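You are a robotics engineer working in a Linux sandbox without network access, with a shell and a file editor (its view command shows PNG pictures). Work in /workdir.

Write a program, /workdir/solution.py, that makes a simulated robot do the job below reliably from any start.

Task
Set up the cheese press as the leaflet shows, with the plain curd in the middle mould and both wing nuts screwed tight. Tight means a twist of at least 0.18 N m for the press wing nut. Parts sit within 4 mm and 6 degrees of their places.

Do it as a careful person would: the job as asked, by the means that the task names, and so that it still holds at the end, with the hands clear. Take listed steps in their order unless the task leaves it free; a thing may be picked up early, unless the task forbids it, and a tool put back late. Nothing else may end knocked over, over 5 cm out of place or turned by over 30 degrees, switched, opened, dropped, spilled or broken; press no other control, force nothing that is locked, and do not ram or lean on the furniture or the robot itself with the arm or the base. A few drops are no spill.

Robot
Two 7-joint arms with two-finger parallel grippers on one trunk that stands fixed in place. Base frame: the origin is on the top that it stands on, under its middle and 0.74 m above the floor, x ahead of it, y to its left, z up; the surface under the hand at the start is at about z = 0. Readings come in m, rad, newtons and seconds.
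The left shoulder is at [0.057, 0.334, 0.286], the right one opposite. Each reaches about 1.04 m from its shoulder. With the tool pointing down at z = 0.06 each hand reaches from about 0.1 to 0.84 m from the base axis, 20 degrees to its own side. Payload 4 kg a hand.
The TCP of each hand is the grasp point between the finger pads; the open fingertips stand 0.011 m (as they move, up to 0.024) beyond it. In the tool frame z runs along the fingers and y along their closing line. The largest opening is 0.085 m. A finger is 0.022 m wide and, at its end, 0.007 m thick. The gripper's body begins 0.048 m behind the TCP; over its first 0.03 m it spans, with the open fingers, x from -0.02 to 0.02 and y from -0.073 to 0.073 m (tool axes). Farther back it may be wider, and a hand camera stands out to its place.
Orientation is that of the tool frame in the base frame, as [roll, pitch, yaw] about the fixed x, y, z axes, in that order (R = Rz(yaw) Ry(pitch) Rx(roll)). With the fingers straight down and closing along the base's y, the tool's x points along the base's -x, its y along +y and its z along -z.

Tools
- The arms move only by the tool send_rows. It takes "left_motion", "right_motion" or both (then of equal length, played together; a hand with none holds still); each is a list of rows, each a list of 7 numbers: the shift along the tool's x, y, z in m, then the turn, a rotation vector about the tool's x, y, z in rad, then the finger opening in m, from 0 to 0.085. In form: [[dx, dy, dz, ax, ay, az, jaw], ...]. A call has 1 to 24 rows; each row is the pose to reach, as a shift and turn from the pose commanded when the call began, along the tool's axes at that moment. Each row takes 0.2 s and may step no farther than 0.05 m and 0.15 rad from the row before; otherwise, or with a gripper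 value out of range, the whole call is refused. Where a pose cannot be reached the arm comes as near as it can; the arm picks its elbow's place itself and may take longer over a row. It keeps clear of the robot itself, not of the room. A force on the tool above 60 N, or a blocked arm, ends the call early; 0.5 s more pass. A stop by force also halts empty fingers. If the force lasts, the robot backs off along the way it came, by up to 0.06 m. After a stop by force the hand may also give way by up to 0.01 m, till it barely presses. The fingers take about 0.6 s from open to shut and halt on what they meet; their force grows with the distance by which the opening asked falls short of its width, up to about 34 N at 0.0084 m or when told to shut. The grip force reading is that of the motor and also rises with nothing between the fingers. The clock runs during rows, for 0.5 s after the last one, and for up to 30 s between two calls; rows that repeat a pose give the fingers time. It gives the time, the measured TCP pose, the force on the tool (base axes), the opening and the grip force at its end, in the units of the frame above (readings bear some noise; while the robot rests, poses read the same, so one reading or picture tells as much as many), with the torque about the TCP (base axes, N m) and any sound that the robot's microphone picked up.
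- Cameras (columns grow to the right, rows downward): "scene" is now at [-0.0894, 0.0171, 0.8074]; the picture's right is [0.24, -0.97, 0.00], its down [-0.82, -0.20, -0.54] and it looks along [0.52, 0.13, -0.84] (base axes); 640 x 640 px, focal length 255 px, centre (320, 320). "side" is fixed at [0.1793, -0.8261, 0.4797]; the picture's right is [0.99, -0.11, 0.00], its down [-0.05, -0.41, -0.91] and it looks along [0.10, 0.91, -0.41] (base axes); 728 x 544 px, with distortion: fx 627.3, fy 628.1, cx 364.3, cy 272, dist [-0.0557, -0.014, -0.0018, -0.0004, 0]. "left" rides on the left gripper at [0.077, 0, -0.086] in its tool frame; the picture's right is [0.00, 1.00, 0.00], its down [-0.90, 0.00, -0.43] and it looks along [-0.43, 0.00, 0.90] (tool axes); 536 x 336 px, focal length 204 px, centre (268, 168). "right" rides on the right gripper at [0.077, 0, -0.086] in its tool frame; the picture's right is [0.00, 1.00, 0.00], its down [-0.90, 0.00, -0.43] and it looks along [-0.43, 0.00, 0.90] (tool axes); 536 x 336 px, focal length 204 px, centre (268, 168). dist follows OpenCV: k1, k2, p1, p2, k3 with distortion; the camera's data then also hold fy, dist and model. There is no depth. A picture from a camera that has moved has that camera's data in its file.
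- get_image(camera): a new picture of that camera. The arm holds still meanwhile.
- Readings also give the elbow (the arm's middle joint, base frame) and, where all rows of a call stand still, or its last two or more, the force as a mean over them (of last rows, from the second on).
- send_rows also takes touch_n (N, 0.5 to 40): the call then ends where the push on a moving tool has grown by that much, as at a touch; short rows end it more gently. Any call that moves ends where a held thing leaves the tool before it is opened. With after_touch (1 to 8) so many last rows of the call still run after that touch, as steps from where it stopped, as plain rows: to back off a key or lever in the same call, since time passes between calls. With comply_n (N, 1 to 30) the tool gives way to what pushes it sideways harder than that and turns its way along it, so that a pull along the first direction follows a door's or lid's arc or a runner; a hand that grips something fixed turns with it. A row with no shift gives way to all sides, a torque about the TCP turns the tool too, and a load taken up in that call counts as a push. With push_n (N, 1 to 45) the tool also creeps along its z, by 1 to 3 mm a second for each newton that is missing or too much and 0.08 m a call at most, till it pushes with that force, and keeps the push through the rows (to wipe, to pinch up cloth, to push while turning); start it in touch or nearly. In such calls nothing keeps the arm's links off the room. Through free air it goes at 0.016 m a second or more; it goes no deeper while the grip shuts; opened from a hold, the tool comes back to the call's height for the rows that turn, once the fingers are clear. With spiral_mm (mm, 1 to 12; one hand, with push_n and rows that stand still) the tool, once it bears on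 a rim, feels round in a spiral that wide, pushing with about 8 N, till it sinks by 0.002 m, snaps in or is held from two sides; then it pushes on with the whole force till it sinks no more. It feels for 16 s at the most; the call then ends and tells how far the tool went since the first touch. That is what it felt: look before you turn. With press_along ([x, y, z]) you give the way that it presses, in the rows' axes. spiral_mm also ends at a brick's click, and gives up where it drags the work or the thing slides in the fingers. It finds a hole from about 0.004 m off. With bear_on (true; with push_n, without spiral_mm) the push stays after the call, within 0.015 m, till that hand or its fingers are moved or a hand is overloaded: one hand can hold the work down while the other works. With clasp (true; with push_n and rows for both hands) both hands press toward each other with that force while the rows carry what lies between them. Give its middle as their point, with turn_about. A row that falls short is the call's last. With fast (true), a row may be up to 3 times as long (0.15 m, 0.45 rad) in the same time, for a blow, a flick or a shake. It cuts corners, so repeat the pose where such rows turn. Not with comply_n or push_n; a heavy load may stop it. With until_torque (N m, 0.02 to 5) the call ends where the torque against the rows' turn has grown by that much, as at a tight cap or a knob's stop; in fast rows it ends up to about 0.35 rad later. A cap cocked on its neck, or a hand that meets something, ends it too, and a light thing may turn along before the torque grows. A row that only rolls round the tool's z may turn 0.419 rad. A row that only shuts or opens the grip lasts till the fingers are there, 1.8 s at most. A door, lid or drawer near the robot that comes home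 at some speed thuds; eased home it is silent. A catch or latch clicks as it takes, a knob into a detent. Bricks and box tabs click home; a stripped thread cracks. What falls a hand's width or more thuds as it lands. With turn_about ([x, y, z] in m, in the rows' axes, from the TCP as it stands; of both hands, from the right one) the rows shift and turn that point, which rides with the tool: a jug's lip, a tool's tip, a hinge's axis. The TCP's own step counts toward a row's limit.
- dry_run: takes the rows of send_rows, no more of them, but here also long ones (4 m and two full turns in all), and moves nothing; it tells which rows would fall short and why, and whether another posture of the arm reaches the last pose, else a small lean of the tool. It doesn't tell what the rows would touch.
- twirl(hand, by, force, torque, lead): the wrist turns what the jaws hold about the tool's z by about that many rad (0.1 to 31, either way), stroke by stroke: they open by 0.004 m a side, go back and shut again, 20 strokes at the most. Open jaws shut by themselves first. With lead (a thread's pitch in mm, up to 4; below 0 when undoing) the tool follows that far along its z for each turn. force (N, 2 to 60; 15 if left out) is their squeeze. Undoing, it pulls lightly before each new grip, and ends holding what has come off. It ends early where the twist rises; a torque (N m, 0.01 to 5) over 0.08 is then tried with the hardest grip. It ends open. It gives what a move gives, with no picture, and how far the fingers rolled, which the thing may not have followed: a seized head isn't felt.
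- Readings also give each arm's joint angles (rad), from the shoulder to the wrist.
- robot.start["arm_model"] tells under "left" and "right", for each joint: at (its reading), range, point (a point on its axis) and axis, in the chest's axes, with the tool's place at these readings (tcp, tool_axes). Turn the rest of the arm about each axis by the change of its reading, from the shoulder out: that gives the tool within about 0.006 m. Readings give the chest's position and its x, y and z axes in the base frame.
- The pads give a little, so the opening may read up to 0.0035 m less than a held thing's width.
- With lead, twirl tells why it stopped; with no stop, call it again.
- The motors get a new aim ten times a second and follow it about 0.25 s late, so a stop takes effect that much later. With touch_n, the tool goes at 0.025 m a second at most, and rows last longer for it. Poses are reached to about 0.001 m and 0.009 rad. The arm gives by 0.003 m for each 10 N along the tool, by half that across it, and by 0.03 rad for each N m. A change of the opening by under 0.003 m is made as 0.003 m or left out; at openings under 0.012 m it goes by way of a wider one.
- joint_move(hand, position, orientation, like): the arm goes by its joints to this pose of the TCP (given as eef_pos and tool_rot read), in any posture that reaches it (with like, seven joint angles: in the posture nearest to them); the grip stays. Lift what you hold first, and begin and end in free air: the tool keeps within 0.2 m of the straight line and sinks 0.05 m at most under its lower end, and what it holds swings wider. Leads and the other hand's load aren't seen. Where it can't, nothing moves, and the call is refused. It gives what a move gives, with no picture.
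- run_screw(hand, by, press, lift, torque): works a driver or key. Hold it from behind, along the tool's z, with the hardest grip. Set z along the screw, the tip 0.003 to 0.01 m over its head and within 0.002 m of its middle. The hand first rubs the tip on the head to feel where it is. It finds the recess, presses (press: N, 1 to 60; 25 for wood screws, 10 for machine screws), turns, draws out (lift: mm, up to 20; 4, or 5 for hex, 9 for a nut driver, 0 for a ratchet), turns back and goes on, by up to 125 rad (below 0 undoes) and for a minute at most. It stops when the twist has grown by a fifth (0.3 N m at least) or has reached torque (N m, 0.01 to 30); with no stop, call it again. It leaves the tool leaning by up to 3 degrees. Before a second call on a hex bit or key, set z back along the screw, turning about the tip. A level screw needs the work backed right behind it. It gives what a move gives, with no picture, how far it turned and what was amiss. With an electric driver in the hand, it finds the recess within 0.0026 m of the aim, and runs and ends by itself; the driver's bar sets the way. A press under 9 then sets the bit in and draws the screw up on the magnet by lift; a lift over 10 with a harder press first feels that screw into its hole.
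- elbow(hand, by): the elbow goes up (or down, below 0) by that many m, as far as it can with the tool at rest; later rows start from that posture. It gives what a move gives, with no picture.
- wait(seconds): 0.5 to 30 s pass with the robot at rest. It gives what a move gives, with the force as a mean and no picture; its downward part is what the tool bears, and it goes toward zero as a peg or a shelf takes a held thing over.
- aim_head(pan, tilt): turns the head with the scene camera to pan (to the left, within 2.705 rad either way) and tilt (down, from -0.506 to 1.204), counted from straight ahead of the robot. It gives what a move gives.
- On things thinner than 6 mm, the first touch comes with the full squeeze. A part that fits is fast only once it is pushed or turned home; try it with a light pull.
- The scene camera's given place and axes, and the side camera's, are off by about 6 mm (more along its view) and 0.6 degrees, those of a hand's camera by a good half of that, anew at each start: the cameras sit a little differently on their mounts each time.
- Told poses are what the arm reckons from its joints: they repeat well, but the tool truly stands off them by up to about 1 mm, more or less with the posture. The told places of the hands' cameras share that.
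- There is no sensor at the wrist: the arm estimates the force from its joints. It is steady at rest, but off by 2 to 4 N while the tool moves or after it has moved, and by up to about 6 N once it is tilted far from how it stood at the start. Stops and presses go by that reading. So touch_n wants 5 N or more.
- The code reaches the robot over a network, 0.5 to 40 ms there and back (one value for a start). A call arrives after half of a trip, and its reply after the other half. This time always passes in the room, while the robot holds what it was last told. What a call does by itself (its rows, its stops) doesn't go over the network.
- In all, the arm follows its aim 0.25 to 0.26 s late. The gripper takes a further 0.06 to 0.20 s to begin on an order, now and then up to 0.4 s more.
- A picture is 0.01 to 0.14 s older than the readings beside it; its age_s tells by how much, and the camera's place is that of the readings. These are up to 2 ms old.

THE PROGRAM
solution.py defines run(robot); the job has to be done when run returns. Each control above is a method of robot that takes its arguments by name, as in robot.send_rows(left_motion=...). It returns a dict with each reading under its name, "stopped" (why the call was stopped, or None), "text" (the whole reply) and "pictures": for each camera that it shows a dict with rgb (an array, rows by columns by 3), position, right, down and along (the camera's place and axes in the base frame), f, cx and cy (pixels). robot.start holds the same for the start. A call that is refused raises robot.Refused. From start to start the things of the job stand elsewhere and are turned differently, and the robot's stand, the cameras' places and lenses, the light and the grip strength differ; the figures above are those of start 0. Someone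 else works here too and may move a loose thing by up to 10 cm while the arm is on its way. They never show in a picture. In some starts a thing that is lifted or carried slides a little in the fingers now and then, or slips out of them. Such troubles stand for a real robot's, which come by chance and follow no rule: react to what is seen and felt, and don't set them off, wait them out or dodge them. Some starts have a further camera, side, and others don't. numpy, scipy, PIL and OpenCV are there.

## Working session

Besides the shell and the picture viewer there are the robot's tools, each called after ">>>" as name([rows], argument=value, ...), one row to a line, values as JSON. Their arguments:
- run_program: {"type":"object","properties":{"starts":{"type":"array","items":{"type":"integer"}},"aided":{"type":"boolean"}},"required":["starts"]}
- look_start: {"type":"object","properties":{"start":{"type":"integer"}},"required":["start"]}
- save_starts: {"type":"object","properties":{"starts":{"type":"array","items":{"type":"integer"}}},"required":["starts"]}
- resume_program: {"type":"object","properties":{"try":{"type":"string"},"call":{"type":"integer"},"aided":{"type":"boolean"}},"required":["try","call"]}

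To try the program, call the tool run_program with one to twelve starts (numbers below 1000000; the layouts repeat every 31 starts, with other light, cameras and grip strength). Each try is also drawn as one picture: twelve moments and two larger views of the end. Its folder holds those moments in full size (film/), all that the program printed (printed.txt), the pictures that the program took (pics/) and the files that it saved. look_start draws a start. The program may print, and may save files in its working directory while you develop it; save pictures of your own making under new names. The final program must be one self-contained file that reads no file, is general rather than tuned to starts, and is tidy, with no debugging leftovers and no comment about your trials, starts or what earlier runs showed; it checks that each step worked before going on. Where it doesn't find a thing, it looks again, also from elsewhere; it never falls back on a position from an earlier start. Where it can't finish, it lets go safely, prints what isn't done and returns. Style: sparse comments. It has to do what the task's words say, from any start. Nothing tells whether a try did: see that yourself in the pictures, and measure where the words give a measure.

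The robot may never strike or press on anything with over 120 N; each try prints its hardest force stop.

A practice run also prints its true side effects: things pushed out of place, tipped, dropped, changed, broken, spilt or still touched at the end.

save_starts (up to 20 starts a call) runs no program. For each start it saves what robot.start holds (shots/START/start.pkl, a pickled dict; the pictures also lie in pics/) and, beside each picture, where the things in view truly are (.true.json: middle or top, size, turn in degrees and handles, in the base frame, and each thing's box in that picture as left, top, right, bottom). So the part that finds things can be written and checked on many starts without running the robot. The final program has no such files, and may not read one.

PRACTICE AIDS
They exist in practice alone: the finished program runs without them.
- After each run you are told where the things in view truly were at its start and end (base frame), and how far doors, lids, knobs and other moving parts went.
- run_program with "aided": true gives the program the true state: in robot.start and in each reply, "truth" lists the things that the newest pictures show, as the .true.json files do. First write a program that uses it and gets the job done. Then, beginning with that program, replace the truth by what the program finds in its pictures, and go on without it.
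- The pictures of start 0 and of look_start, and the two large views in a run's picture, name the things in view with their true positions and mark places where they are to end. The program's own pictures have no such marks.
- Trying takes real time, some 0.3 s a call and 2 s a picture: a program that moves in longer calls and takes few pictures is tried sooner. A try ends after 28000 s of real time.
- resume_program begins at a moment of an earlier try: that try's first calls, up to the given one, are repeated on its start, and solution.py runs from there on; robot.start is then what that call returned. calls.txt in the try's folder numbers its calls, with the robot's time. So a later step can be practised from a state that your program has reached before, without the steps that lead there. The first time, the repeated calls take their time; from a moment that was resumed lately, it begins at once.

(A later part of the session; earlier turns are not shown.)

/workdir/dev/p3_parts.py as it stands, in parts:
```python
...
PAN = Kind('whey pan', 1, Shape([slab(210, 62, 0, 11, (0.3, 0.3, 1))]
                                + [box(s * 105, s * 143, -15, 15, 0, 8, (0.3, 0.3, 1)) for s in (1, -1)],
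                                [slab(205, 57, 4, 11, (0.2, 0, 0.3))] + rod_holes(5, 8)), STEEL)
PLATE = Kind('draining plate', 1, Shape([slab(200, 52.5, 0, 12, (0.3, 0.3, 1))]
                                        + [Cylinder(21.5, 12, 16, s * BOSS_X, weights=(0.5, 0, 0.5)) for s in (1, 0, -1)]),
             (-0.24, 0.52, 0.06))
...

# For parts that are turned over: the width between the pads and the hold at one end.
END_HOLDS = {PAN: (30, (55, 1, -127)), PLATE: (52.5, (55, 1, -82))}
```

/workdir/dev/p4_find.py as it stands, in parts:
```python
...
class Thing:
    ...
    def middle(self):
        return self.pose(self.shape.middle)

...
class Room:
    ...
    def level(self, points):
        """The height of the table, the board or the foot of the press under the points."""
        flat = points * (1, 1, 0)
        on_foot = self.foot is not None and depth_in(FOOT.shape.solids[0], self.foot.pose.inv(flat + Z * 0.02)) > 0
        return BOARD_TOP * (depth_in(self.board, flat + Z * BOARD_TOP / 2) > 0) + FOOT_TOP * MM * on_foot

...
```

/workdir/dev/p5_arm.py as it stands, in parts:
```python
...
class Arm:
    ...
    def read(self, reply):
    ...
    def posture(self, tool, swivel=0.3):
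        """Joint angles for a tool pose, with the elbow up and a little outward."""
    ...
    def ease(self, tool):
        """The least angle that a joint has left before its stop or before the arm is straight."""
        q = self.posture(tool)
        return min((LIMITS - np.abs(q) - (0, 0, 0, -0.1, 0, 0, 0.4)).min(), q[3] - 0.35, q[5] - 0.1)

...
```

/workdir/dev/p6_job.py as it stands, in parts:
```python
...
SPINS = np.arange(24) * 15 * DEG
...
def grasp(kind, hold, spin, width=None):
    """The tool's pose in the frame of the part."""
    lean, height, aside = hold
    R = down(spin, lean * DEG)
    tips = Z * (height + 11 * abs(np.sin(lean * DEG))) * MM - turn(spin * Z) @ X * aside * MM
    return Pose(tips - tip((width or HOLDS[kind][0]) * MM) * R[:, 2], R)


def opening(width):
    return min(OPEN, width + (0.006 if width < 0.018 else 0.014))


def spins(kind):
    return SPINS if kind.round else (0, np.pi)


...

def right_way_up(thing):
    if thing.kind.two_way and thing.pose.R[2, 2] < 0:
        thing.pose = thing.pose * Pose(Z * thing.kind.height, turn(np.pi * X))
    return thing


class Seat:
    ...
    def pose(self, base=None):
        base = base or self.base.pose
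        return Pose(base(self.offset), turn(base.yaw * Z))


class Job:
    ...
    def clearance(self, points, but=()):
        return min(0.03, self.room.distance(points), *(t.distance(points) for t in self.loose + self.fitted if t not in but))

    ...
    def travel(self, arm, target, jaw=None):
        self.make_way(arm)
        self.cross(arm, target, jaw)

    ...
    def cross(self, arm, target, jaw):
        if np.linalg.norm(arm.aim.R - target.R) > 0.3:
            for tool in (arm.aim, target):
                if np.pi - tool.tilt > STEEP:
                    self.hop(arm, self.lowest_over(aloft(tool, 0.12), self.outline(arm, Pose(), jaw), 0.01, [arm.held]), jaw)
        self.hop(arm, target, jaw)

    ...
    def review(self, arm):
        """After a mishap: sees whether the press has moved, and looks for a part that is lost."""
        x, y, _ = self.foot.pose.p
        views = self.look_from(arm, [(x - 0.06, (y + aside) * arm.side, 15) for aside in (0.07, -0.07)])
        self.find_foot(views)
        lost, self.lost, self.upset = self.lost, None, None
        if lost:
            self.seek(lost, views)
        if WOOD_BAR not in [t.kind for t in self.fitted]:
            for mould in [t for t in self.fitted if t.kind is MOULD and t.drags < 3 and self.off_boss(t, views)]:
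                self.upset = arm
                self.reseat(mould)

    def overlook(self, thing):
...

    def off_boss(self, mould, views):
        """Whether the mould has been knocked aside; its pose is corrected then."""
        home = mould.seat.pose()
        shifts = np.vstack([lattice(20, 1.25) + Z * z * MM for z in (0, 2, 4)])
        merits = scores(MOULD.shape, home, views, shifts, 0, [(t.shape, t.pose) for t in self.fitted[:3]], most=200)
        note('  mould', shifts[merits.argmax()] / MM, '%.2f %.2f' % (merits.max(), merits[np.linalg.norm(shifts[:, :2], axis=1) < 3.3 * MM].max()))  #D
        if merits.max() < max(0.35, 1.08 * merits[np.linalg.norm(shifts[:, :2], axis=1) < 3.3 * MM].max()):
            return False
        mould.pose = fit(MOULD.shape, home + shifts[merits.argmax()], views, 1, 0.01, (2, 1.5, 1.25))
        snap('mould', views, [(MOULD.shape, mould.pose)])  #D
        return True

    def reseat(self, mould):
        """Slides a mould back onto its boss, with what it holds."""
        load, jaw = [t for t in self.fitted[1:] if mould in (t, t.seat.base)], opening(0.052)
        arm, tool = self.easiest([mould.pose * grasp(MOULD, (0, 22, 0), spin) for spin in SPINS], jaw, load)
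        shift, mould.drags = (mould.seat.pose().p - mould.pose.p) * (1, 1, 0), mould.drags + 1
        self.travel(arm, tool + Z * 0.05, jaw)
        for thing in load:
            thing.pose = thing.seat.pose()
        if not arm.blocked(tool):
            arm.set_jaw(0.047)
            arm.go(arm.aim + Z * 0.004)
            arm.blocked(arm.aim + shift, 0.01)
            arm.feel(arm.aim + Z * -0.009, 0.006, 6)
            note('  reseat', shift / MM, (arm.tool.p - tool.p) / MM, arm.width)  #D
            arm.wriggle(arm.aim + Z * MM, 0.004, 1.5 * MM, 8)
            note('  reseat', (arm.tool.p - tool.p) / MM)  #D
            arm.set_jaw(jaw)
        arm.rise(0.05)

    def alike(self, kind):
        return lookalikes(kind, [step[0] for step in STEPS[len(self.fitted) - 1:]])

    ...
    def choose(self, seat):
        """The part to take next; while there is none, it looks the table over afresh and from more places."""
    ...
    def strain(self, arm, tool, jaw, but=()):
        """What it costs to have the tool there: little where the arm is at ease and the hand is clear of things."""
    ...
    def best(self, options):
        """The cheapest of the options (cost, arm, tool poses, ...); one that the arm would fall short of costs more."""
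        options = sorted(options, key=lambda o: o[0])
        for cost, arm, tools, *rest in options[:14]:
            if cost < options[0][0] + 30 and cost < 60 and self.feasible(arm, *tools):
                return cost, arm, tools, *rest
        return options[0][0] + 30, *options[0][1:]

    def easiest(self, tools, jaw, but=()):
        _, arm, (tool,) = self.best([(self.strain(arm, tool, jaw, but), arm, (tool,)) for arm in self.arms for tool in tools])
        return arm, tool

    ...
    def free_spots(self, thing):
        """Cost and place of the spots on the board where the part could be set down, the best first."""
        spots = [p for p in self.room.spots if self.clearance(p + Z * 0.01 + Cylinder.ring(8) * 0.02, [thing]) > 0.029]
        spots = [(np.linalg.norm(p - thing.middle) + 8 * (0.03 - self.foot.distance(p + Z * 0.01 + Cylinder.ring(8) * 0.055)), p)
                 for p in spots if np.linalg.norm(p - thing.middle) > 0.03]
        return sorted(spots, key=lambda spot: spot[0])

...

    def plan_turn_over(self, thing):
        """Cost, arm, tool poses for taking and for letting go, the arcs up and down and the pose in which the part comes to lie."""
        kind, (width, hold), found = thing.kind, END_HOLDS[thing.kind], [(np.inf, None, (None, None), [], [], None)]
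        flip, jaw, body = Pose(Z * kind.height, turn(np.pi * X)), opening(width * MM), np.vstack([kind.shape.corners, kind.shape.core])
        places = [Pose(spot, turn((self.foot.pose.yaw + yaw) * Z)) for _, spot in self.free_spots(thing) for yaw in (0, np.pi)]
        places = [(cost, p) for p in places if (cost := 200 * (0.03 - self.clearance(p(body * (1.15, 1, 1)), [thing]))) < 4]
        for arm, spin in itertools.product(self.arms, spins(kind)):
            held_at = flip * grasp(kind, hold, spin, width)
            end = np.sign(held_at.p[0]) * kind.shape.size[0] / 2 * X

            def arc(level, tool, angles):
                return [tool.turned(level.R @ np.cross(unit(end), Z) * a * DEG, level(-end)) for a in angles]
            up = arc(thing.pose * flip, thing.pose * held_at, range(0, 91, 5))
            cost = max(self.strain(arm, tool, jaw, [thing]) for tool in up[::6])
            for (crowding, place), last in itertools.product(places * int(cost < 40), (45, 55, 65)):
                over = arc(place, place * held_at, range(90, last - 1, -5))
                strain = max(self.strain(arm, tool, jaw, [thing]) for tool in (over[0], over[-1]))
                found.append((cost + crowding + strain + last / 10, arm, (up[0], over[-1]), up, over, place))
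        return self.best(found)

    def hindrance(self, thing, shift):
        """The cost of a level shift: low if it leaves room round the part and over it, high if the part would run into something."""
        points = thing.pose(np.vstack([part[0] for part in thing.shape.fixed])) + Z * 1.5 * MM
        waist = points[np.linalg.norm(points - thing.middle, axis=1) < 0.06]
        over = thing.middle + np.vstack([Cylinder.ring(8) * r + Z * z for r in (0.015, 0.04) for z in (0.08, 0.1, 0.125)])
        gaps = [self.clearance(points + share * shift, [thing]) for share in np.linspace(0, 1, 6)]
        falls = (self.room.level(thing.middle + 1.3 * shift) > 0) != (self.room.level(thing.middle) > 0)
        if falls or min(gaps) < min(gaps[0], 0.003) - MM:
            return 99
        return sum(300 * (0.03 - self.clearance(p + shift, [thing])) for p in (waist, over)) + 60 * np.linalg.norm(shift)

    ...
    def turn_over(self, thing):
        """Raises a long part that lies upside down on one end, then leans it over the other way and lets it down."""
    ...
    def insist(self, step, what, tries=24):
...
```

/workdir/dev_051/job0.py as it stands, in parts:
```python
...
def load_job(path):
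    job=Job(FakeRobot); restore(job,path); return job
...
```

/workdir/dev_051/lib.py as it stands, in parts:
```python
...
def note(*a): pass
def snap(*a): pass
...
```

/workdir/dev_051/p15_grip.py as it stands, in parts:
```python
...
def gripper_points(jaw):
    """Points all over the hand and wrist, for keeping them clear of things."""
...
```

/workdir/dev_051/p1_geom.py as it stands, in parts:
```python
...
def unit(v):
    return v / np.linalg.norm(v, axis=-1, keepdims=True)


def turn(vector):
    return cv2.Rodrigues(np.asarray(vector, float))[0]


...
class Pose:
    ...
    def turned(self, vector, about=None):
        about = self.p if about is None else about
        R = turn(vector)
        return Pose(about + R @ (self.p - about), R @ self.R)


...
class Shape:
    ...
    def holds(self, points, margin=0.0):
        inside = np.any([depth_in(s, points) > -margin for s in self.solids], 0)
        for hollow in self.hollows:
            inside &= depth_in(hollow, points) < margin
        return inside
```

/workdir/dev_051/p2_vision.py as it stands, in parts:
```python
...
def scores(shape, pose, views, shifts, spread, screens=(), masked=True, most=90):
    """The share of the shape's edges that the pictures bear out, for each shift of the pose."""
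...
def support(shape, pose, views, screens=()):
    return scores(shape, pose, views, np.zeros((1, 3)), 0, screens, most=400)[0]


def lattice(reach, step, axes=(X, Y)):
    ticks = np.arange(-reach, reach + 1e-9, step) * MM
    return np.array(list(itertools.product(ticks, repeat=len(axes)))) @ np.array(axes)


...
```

```bash
cd /workdir && cat > /tmp/w/e2.py <<'EOF'
from dev.ed import ed
s=open('/workdir/dev/p6_job.py').read()
a=s.index('    def off_boss(self'); b=s.index('    def alike(self')
new='''    def mend(self, arm, mould, views):
        """Puts a mould right if it has been knocked off its boss."""
        home, load = mould.seat.pose(), [t for t in self.fitted[1:] if mould in (t, t.seat.base)]
        shifts = np.vstack([lattice(20, 1.25) + Z * z * MM for z in (0, 2, 4)])
        merits = scores(MOULD.shape, home, views, shifts, 0, [(t.shape, t.pose) for t in self.fitted[:3]], most=200)
        on_boss = merits[np.linalg.norm(shifts[:, :2], axis=1) < 3.3 * MM].max()
        note('  mould', shifts[merits.argmax()] / MM, '%.2f %.2f' % (merits.max(), on_boss))  #D
        if on_boss < 0.3 and merits.max() < 0.45 and load == [mould]:
            self.upset, mould.drags = arm, mould.drags + 1
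            self.refit(mould)
        elif merits.max() > max(0.35, 1.08 * on_boss):
            self.upset, mould.drags = arm, mould.drags + 1
            mould.pose = fit(MOULD.shape, home + shifts[merits.argmax()], views, 1, 0.01, (2, 1.5, 1.25))
            snap('mould', views, [(MOULD.shape, mould.pose)])  #D
            self.reseat(mould, load)

    def refit(self, mould):
        """Finds an empty mould that has tipped over and sets it on its boss afresh."""
        index, self.lost = self.fitted.index(mould), Thing(MOULD, mould.pose)
        self.fitted.remove(mould)
        note('  REFIT')  #D
        try:
            thing = self.insist(lambda: self.try_seat(mould.seat), 'a mould has tipped over', 8)
            self.loose.remove(thing)
            mould.pose = thing.pose
        finally:
            self.fitted.insert(index, mould)

    def reseat(self, mould, load):
        """Slides a mould back onto its boss, with what it holds."""
        jaw, shift = opening(0.052), (mould.seat.pose().p - mould.pose.p) * (1, 1, 0)
        arm, tool = self.easiest([mould.pose * grasp(MOULD, (0, 22, 0), spin) for spin in SPINS], jaw, load)
'''
old=s[a:b]
tail=old[old.index("        self.travel(arm, tool + Z * 0.05, jaw)"):]
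s=s[:a]+new+tail+s[b:]
open('/workdir/dev/p6_job.py','w').write(s)
ed('p6_job.py','''            for mould in [t for t in self.fitted if t.kind is MOULD and t.drags < 3 and self.off_boss(t, views)]:
                self.upset = arm
                self.reseat(mould)
''','''            for mould in [t for t in self.fitted if t.kind is MOULD and t.drags < 3]:
                self.mend(arm, mould, views)
''')
EOF
./py /tmp/w/e2.py
cat > dev/x_flip.py <<'EOF'


_CAP = 2400
_upturned, FORCE = upturned, []
def upturned(kind, pose, views, screens):
    if kind in END_HOLDS and not FORCE:
        other = fit(kind.shape, pose * Pose(Z * kind.shape.solids[0].corners[:, 2].max(), turn(np.pi * X)), views, 1, 0.5, (2, 1.5, 1.25), screens)
        note('  face %.2f/%.2f' % tuple(support(kind.shape, p, views, screens) for p in (other, pose)))
    return pose * Pose(Z * kind.height, turn(np.pi * X)) if FORCE else _upturned(kind, pose, views, screens)
_try = Job.try_seat
DONE = []
def try_seat(job, seat):
    if seat.kind is MOULD: raise SystemExit
    if seat.kind not in DONE:
        DONE.append(seat.kind)
        while job.upset: job.review(job.upset)
        note('######## forced flip')
        FORCE.append(1)
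        try: return job.turn_over(job.choose(seat))
        finally: FORCE.clear(); note('######## end of forced flip')
    return _try(job, seat)
Job.try_seat = try_seat
EOF
cat > /tmp/w/t_turn.py <<'EOF'
from dev.job0 import *
for st,kind in (('051_start3055/state82.pkl',PLATE),('051_start3055/state41.pkl',PAN),('051_start3050/state41.pkl',PAN),('051_start3051/state41.pkl',PAN),('051_start3051/state41.pkl',PLATE),('051_start3054/state190.pkl',PLATE)):
    if not os.path.exists('/workdir/runs/'+st): print('no',st,[f for f in os.listdir('/workdir/runs/'+st.split('/')[0]) if 'state' in f][:30]); continue
    job=load_job(st); job.feasible=lambda *a:True
    t=[t for t in job.loose if t.kind is kind][0]
    t.pose=t.pose*Pose(Z*kind.height,turn(np.pi*X))
    if '3054' in st: t.pose.p[:]=(0.275,0.01,0.031)
    t0=time.time(); cost,arm,(tool,last),up,over,place=job.plan_turn_over(t)
    print(st,kind.name,'%.1f'%cost,'%.1fs'%(time.time()-t0))
    if arm:
        print('  ',arm.name,t.middle,place.p)
        for p in (up[0],up[9],up[-1],over[0],over[-1]): print('    ',p.p,p.R[:,2],'ease %.2f'%arm.ease(p),arm.posture(p))
EOF
./py /tmp/w/t_turn.py
```

```text
051_start3055/state82.pkl draining plate inf 0.1s
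051_start3055/state41.pkl whey pan inf 0.1s
no 051_start3050/state41.pkl ['state130.pkl', 'state418.pkl', 'state167.pkl', 'state839.pkl', 'state880.pkl', 'state42.pkl', 'state88.pkl', 'state324.pkl', 'state465.pkl', 'state546.pkl', 'state739.pkl', 'state651.pkl', 'state697.pkl', 'state370.pkl', 'state504.pkl', 'state606.pkl', 'state208.pkl', 'state928.pkl', 'state788.pkl', 'state251.pkl']
no 051_start3051/state41.pkl ['state254.pkl', 'state742.pkl', 'state521.pkl', 'state335.pkl', 'state292.pkl', 'state439.pkl', 'state42.pkl', 'state924.pkl', 'state211.pkl', 'state565.pkl', 'state858.pkl', 'state481.pkl', 'state618.pkl', 'state782.pkl', 'state168.pkl', 'state658.pkl', 'state129.pkl', 'state818.pkl', 'state381.pkl', 'state699.pkl']
no 051_start3051/state41.pkl ['state254.pkl', 'state742.pkl', 'state521.pkl', 'state335.pkl', 'state292.pkl', 'state439.pkl', 'state42.pkl', 'state924.pkl', 'state211.pkl', 'state565.pkl', 'state858.pkl', 'state481.pkl', 'state618.pkl', 'state782.pkl', 'state168.pkl', 'state658.pkl', 'state129.pkl', 'state818.pkl', 'state381.pkl', 'state699.pkl']
051_start3054/state190.pkl draining plate inf 0.1s
```

```bash
cd /workdir && cat > /tmp/w/t_turn2.py <<'EOF'
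from dev.job0 import *
job=load_job('051_start3055/state82.pkl'); kind=PLATE
t=[t for t in job.loose if t.kind is kind][0]
flip=Pose(Z*kind.height,turn(np.pi*X)); t.pose=t.pose*flip
print(t.middle, t.pose(t.shape.corners)[:,2].min())
width,hold=END_HOLDS[kind]
body=np.vstack([kind.shape.corners, kind.shape.core])
print([(p.round(2).tolist(), round(job.clearance(Pose(p,turn(job.foot.pose.yaw*Z))(body*(1.15,1,1)),[t]),3)) for _,p in job.free_spots(t)])
for arm in job.arms:
  for spin in (0,np.pi):
    held_at=flip*grasp(kind,hold,spin,width); end=np.sign(held_at.p[0])*0.1*X; level=t.pose*flip; tool=t.pose*held_at
    for a in (0,30,60,90):
        p=tool.turned(level.R@np.cross(unit(end),Z)*a*DEG,level(-end))
        pts=p(gripper_points(0.066))
        print(arm.name,spin,a,p.p,p.R[:,2],'ease %.2f'%arm.ease(p),'low %.1f'%(pts[:,2].min()/MM),'clr %.3f'%job.clearance(pts,[t]),'%.1f'%job.strain(arm,p,0.0665,[t]),arm.posture(p)[[1,3,4,5,6]])
EOF
./py /tmp/w/t_turn2.py
```

```text
[0.4  0.39 0.01] 0.0034083280820016958
[([0.38, 0.35, 0.01], np.float64(-0.011)), ([0.43, 0.35, 0.01], np.float64(-0.011)), ([0.38, 0.45, 0.01], np.float64(0.03)), ([0.43, 0.45, 0.01], 0.03), ([0.47, 0.4, 0.01], 0.03), ([0.47, 0.35, 0.01], np.float64(0.018)), ([0.47, 0.45, 0.01], 0.03), ([0.47, 0.3, 0.01], np.float64(0.018))]
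left 0 0 [0.4  0.49 0.03] [ 0.   -0.82 -0.57] ease 0.06 low 5.7 clr -0.044 240.3 [ 1.14  1.49 -0.32  1.31  2.59]
left 0 30 [0.4  0.45 0.12] [ 0.   -0.43 -0.9 ] ease 0.49 low 101.0 clr 0.030 0.8 [ 0.62  1.87 -0.11  0.95  2.17]
left 0 60 [0.4  0.37 0.19] [-0.    0.08 -1.  ] ease 0.62 low 168.7 clr 0.030 0.7 [0.34 2.01 0.41 0.96 1.21]
left 0 90 [0.4  0.27 0.2 ] [-0.    0.57 -0.82] ease 0.62 low 182.8 clr 0.030 0.7 [0.51 1.84 0.7  1.42 0.48]
left 3.141592653589793 0 [0.4  0.29 0.03] [-0.    0.81 -0.58] ease -0.42 low 7.1 clr -0.001 inf [ 1.05  1.82  0.94  1.36 -3.08]
left 3.141592653589793 30 [0.4  0.33 0.12] [-0.    0.42 -0.91] ease 0.03 low 102.0 clr 0.024 4.8 [ 0.53  2.07  0.8   1.03 -2.62]
left 3.141592653589793 60 [0.4  0.41 0.19] [-0.   -0.09 -1.  ] ease 0.67 low 168.3 clr 0.030 0.7 [ 0.36  1.96  0.2   0.95 -1.54]
left 3.141592653589793 90 [0.4  0.51 0.2 ] [ 0.   -0.58 -0.81] ease 0.65 low 181.0 clr 0.030 0.8 [ 0.65  1.56 -0.2   1.39 -0.84]
right 0 0 [0.4  0.49 0.03] [ 0.   -0.82 -0.57] ease -0.35 low 5.7 clr -0.044 inf [ 1.63  0.03  0.67  2.39 -2.69]
right 0 30 [0.4  0.45 0.12] [ 0.   -0.43 -0.9 ] ease -0.32 low 101.0 clr 0.030 inf [ 1.44  0.03  0.47  2.08 -2.73]
right 0 60 [0.4  0.37 0.19] [-0.    0.08 -1.  ] ease -0.32 low 168.7 clr 0.030 inf [ 1.29  0.03  0.26  1.75 -2.68]
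right 0 90 [0.4  0.27 0.2 ] [-0.    0.57 -0.82] ease 0.27 low 182.8 clr 0.030 3.6 [ 0.74  1.36 -0.13  0.61 -2.39]
right 3.141592653589793 0 [0.4  0.29 0.03] [-0.    0.81 -0.58] ease -0.19 low 7.1 clr -0.001 inf [ 1.1   1.62 -2.03  0.45  2.84]
right 3.141592653589793 30 [0.4  0.33 0.12] [-0.    0.42 -0.91] ease 0.66 low 102.0 clr 0.024 1.5 [0.98 1.01 0.09 0.81 0.53]
right 3.141592653589793 60 [0.4  0.41 0.19] [-0.   -0.09 -1.  ] ease -0.32 low 168.3 clr 0.030 inf [1.31 0.03 0.34 1.88 0.43]
right 3.141592653589793 90 [0.4  0.51 0.2 ] [ 0.   -0.58 -0.81] ease -0.32 low 181.0 clr 0.030 inf [1.4  0.03 0.54 2.29 0.43]
```

```bash
cd /workdir && cat > /tmp/w/e3.py <<'EOF'
from dev.ed import ed
s=open('/workdir/dev/p6_job.py').read()
a=s.index('    def plan_turn_over(self'); b=s.index('    def hindrance(self')
s=s[:a]+'''    def plan_turn_over(self, thing):
        """Cost, arm, tool poses for taking and for letting go, the arcs up and down and the pose in which the part comes to lie."""
        kind, (width, reach), found = thing.kind, END_HOLDS[thing.kind], [(np.inf, None, (None, None), [], [], None)]
        flip, jaw, body = Pose(Z * kind.height, turn(np.pi * X)), opening(width * MM), np.vstack([kind.shape.corners, kind.shape.core])
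        places = [Pose(spot, turn((self.foot.pose.yaw + yaw) * Z)) for _, spot in self.free_spots(thing) for yaw in SPINS[::2]]
        places = [(200 * (0.03 - self.clearance(p(body * (1.15, 1, 1)), [thing])), p) for p in places if self.room.level(p(body)).all()]
        for arm, spin, lean in itertools.product(self.arms, spins(kind), (55, 45, 35, -35)):
            held_at = flip * grasp(kind, (lean, 1, -np.sign(lean) * reach), spin, width)
            up = arc(thing.pose * flip, thing.pose * held_at, kind, range(0, 91, 5))
            cost = max(self.strain(arm, tool, jaw, [thing]) for tool in up[::6])
            for (crowding, place), last in itertools.product(places, (45, 60, 70)):
                if cost < 30 and crowding < 4:
                    over = arc(place, place * held_at, kind, range(90, last - 1, -5))
                    strain = self.strain(arm, over[-1], jaw, [thing])
                    strain = max(strain, self.strain(arm, over[0], jaw, [thing])) if strain < 30 else strain
                    found.append((cost + crowding + strain + last / 10, arm, (up[0], over[-1]), up, over, place))
        return self.best(found)

'''+s[b:]
open('/workdir/dev/p6_job.py','w').write(s)
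ed('p6_job.py','''def right_way_up(thing):''','''def arc(level, tool, kind, angles):
    """The tool's poses as it raises a long part by one end, so many degrees from the level pose, while the other end stays."""
    way = np.sign(level.inv(tool.p)[0]) * level.R[:, 0]
    return [tool.turned(np.cross(way, Z) * a * DEG, level.p - way * kind.shape.size[0] / 2) for a in angles]


def right_way_up(thing):''')
ed('p3_parts.py','''# For parts that are turned over: the width between the pads and the hold at one end.
END_HOLDS = {PAN: (30, (55, 1, -127)), PLATE: (52.5, (55, 1, -82))}''','''# For parts that are turned over: the width between the pads and their distance from the middle.
END_HOLDS = {PAN: (30, 127), PLATE: (52.5, 82)}''')
EOF
./py /tmp/w/e3.py; cat > /tmp/w/t_turn.py <<'EOF'
from dev.job0 import *
for d in sorted(glob.glob('/workdir/runs/051_*')):
  S=sorted(int(f[5:-4]) for f in os.listdir(d) if f.startswith('state'))
  for st,kind in ((S[0],PAN),(S[1],PLATE)):
    job=load_job(os.path.basename(d)+'/state%d.pkl'%st); job.feasible=lambda *a:True
    t=[t for t in job.loose if t.kind is kind][0]
    t.pose=Pose(np.r_[t.pose.p[:2],0.008],turn(t.pose.yaw*Z))*Pose(Z*kind.height,turn(np.pi*X))
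    if '3054' in d and kind is PLATE: t.pose.p[:]=(0.275,0.01,0.031)
    t0=time.time(); cost,arm,(tool,last),up,over,place=job.plan_turn_over(t)
    print(d[-4:],kind.name[:5],'%.1f'%cost,'%.1fs'%(time.time()-t0),end=' ')
    if arm:
        print(arm.name,t.middle[:2],place.p[:2],'yaw %.0f'%(place.yaw/DEG),len(over),[(round(180-p.tilt/DEG),round(float(arm.ease(p)),2)) for p in (up[0],up[-1],over[0],over[-1])],up[0].R[:,2],over[-1].R[:,2],end='')
    print()
EOF
./py /tmp/w/t_turn.py
```

```text
3044 whey  inf 0.4s 
3044 drain 9.1 1.3s left [0.4  0.29] [0.47 0.3 ] yaw 90 10 [(45, 0.12), (45, 0.35), (45, 0.76), (90, 0.39)] [-0.   -0.71 -0.71] [ 0. -1.  0.]
3045 whey  inf 0.4s 
3045 drain 9.1 1.7s left [0.4  0.29] [0.47 0.3 ] yaw 90 10 [(45, 0.12), (45, 0.35), (45, 0.76), (90, 0.39)] [-0.   -0.71 -0.71] [-0. -1.  0.]
3046 whey  inf 0.4s 
3046 drain 9.0 1.4s left [0.41 0.29] [0.48 0.3 ] yaw 90 10 [(45, 0.12), (45, 0.35), (45, 0.77), (90, 0.39)] [-0.   -0.71 -0.71] [ 0. -1.  0.]
3047 whey  inf 0.4s 
3047 drain 9.0 1.3s left [0.41 0.29] [0.47 0.3 ] yaw 90 10 [(45, 0.12), (45, 0.35), (45, 0.76), (90, 0.39)] [-0.   -0.71 -0.71] [ 0. -1.  0.]
3048 whey  inf 0.4s 
3048 drain 9.1 1.2s left [0.41 0.29] [0.47 0.3 ] yaw 90 10 [(45, 0.12), (45, 0.35), (45, 0.76), (90, 0.39)] [ 0.   -0.71 -0.71] [ 0. -1. -0.]
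3049 whey  inf 0.4s 
3049 drain 9.1 1.3s left [0.4  0.29] [0.47 0.3 ] yaw 90 10 [(45, 0.12), (45, 0.35), (45, 0.76), (90, 0.39)] [-0.   -0.71 -0.71] [ 0. -1.  0.]
3050 whey  inf 0.4s 
3050 drain 9.7 1.0s left [0.35 0.29] [0.42 0.3 ] yaw 90 10 [(45, 0.05), (45, 0.38), (45, 0.61), (90, 0.44)] [-0.   -0.71 -0.71] [-0. -1.  0.]
3051 whey  inf 0.4s 
3051 drain 8.8 2.4s left [0.4  0.36] [0.38 0.3 ] yaw 90 10 [(45, 0.12), (45, 0.4), (45, 0.49), (90, 0.49)] [ 0.07 -0.7  -0.71] [ 0. -1.  0.]
3052 whey  inf 0.4s 
3052 drain 9.1 1.4s left [0.4  0.29] [0.47 0.3 ] yaw 90 10 [(45, 0.12), (45, 0.35), (45, 0.76), (90, 0.39)] [-0.   -0.71 -0.71] [-0. -1.  0.]
3053 whey  inf 0.4s 
3053 drain 9.9 1.4s left [0.41 0.34] [0.47 0.35] yaw 90 10 [(55, 0.05), (35, 0.55), (35, 0.82), (80, 0.41)] [ 0.   -0.82 -0.57] [ 0.   -0.98 -0.17]
3054 whey  inf 0.3s 
3054 drain 15.4 0.5s left [0.28 0.01] [0.47 0.3 ] yaw -90 7 [(35, 0.46), (55, 0.02), (55, 0.36), (85, 0.02)] [ 0.    0.57 -0.82] [-0.   -1.   -0.09]
3055 whey  inf 0.4s 
3055 drain 10.1 1.5s left [0.4  0.39] [0.47 0.4 ] yaw 90 5 [(35, 0.24), (55, 0.36), (55, 0.8), (75, 0.48)] [ 0.   -0.57 -0.82] [ 0.   -0.97 -0.26]
```

```bash
cd /workdir; wc -l dev/p*.py dev/x_dev.py dev/x_flip.py; cat mk; cat dev/x_flip.py; cat dev/x_dev.py
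```

```text
    40 dev/p15_grip.py
   196 dev/p1_geom.py
   175 dev/p2_vision.py
    95 dev/p3_parts.py
   290 dev/p4_find.py
   230 dev/p5_arm.py
  1089 dev/p6_job.py
    72 dev/x_dev.py
    22 dev/x_flip.py
  2209 total
#!/bin/bash
# mk [extra files]; env R=run/stateN.pkl resumes
cd /workdir; files=$(python -c "
import glob,os
print(' '.join(sorted(glob.glob('dev/p[0-9]*.py'),key=lambda f:float('0.'+os.path.basename(f)[1:].split('_')[0]))))")
cat $files "$@" > solution.py; [ -n "$R" ] && sed -i "s|^RESUME = None|RESUME = '$R'|" solution.py; python -m py_compile solution.py && wc -l solution.py


_CAP = 2400
_upturned, FORCE = upturned, []
def upturned(kind, pose, views, screens):
    if kind in END_HOLDS and not FORCE:
        other = fit(kind.shape, pose * Pose(Z * kind.shape.solids[0].corners[:, 2].max(), turn(np.pi * X)), views, 1, 0.5, (2, 1.5, 1.25), screens)
        note('  face %.2f/%.2f' % tuple(support(kind.shape, p, views, screens) for p in (other, pose)))
    return pose * Pose(Z * kind.height, turn(np.pi * X)) if FORCE else _upturned(kind, pose, views, screens)
_try = Job.try_seat
DONE = []
def try_seat(job, seat):
    if seat.kind is MOULD: raise SystemExit
    if seat.kind not in DONE:
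        DONE.append(seat.kind)
        while job.upset: job.review(job.upset)
        note('######## forced flip')
        FORCE.append(1)
        try: return job.turn_over(job.choose(seat))
        finally: FORCE.clear(); note('######## end of forced flip')
    return _try(job, seat)
Job.try_seat = try_seat


import pickle, time, traceback, gzip
RESUME = None
_T0, _CAP = time.time(), 8400
np.set_printoptions(precision=2, suppress=True, linewidth=250)
_D = dict(n=0, snaps=[], log=None, calls=0, t=0)
def note(*a):
    if _D['log'] is None: _D['log'] = open('log.txt', 'w')
    print('%4d' % _D['calls'], *a, file=_D['log'], flush=True)
def count_picture():
    _D['n'] += 1
    return _D['n'] - 1
def _shape(s):
    for k in KINDS:
        if k.shape is s: return k.name
    return [(type(b).__name__, b.__dict__) for b in s.solids]
def snap(name, views, items):
    for v in views:
        _D['snaps'].append(dict(name=name, call=_D['calls'], n=v.picture['n'], tool=(v.tool.p, v.tool.R), cam=(v.pose.p, v.pose.R), jaw=v.jaw, white=v.white,
                                items=[(_shape(s), p.p, p.R) for s, p in items]))
def checkpoint(job, goal=None):
    th = lambda t: (t.kind.name, t.pose.p, t.pose.R, t.score)
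    pp = lambda p: None if p is None else (p.p, p.R)
    room = {k: v for k, v in job.room.__dict__.items() if k in ('back', 'off_cloth', 'open', 'spots')}
    room['off_cloth'] = room['off_cloth'].astype(np.float16)
    bodies = dict(board=job.room.board.__dict__, leaflet=job.room.leaflet.__dict__, stands=[b.__dict__ for b in job.room.stands])
    d = dict(loose=[th(t) for t in job.loose], fitted=[th(t) for t in job.fitted], room=room, bodies=bodies, goal=pp(goal), turners=[a.name for a in job.turners],
             arms=[(pp(a.mount), a.white, a.jaw, job.loose.index(a.held) if a.held else None, pp(a.grip)) for a in job.arms])
    gzip.open('state%d.pkl' % _D['calls'], 'wb').write(pickle.dumps(d))
def _mk(cls, dd):
    b = object.__new__(cls); b.__dict__.update(dd); return b
def restore(job, path=None):
    path = path or RESUME
    if not path: return False
    d = pickle.loads(gzip.open('/workdir/runs/' + path).read()); by = {k.name: k for k in KINDS}
    th = lambda t: Thing(by[t[0]], Pose(t[1], t[2]), t[3])
    job.loose, job.fitted = [th(t) for t in d['loose']], [th(t) for t in d['fitted']]
    job.foot = job.fitted[0]; job.room = _mk(Room, d['room']); job.room.off_cloth = job.room.off_cloth.astype(np.float32)
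    job.room.foot = job.foot
    for t, (kind, base, *place) in zip(job.fitted[1:], STEPS): t.seat = Seat(kind, job.fitted[base], *place)
    job.room.board, job.room.leaflet = _mk(Prism, d['bodies']['board']), _mk(Prism, d['bodies']['leaflet'])
    job.room.stands = [_mk(Cylinder, b) for b in d['bodies']['stands']]
    for a, (m, w, jaw, held, grip) in zip(job.arms, d['arms']):
        a.mount, a.white, a.jaw, a.held, a.grip = Pose(*m), w, jaw, None if held is None else job.loose[held], grip and Pose(*grip)
    job.room.__dict__.setdefault('spots', [np.array([job.room.back - x, job.foot.pose.p[1] + y, BOARD_TOP]) for x in (0.065, 0.11, 0.155) for y in np.arange(-7, 8) * 0.05]); job.turners = [job.arms[n == 'right'] for n in d.get('turners', [])]
    job.goal = d['goal'] and Pose(*d['goal'])
    _D['calls'] = int(path.split('state')[1].split('.')[0])
    return True
class _Spy:
    def __init__(s, r): s.r = r; s.start = r.start; s.Refused = r.Refused
    def __getattr__(s, k):
        def f(**kw):
            if time.time() - _T0 > _CAP: note('CAPPED'); print('CAPPED'); raise SystemExit
            r = getattr(s.r, k)(**kw); _D['calls'] += 1
            _D['t'] = r.get('time_s', _D['t'])
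            if r.get('sound') or r.get('sounds') or ' heard' in r.get('text', ''): note('   SOUND', r.get('sound') or r.get('sounds') or r['text'][r['text'].find('heard') - 30:][:140])
            return r
        return f
_begin = Job.begin
Job.begin = lambda job: restore(job) or _begin(job)
_run = run
def run(robot):
    global _T0
    _T0 = time.time()
    try:
        _run(_Spy(robot))
    except SystemExit: pass
    except Exception:
        note(traceback.format_exc()); print(traceback.format_exc()[-300:])
    finally:
        note('end t', _D['t']); pickle.dump(_D['snaps'], open('snaps.pkl', 'wb'))
```

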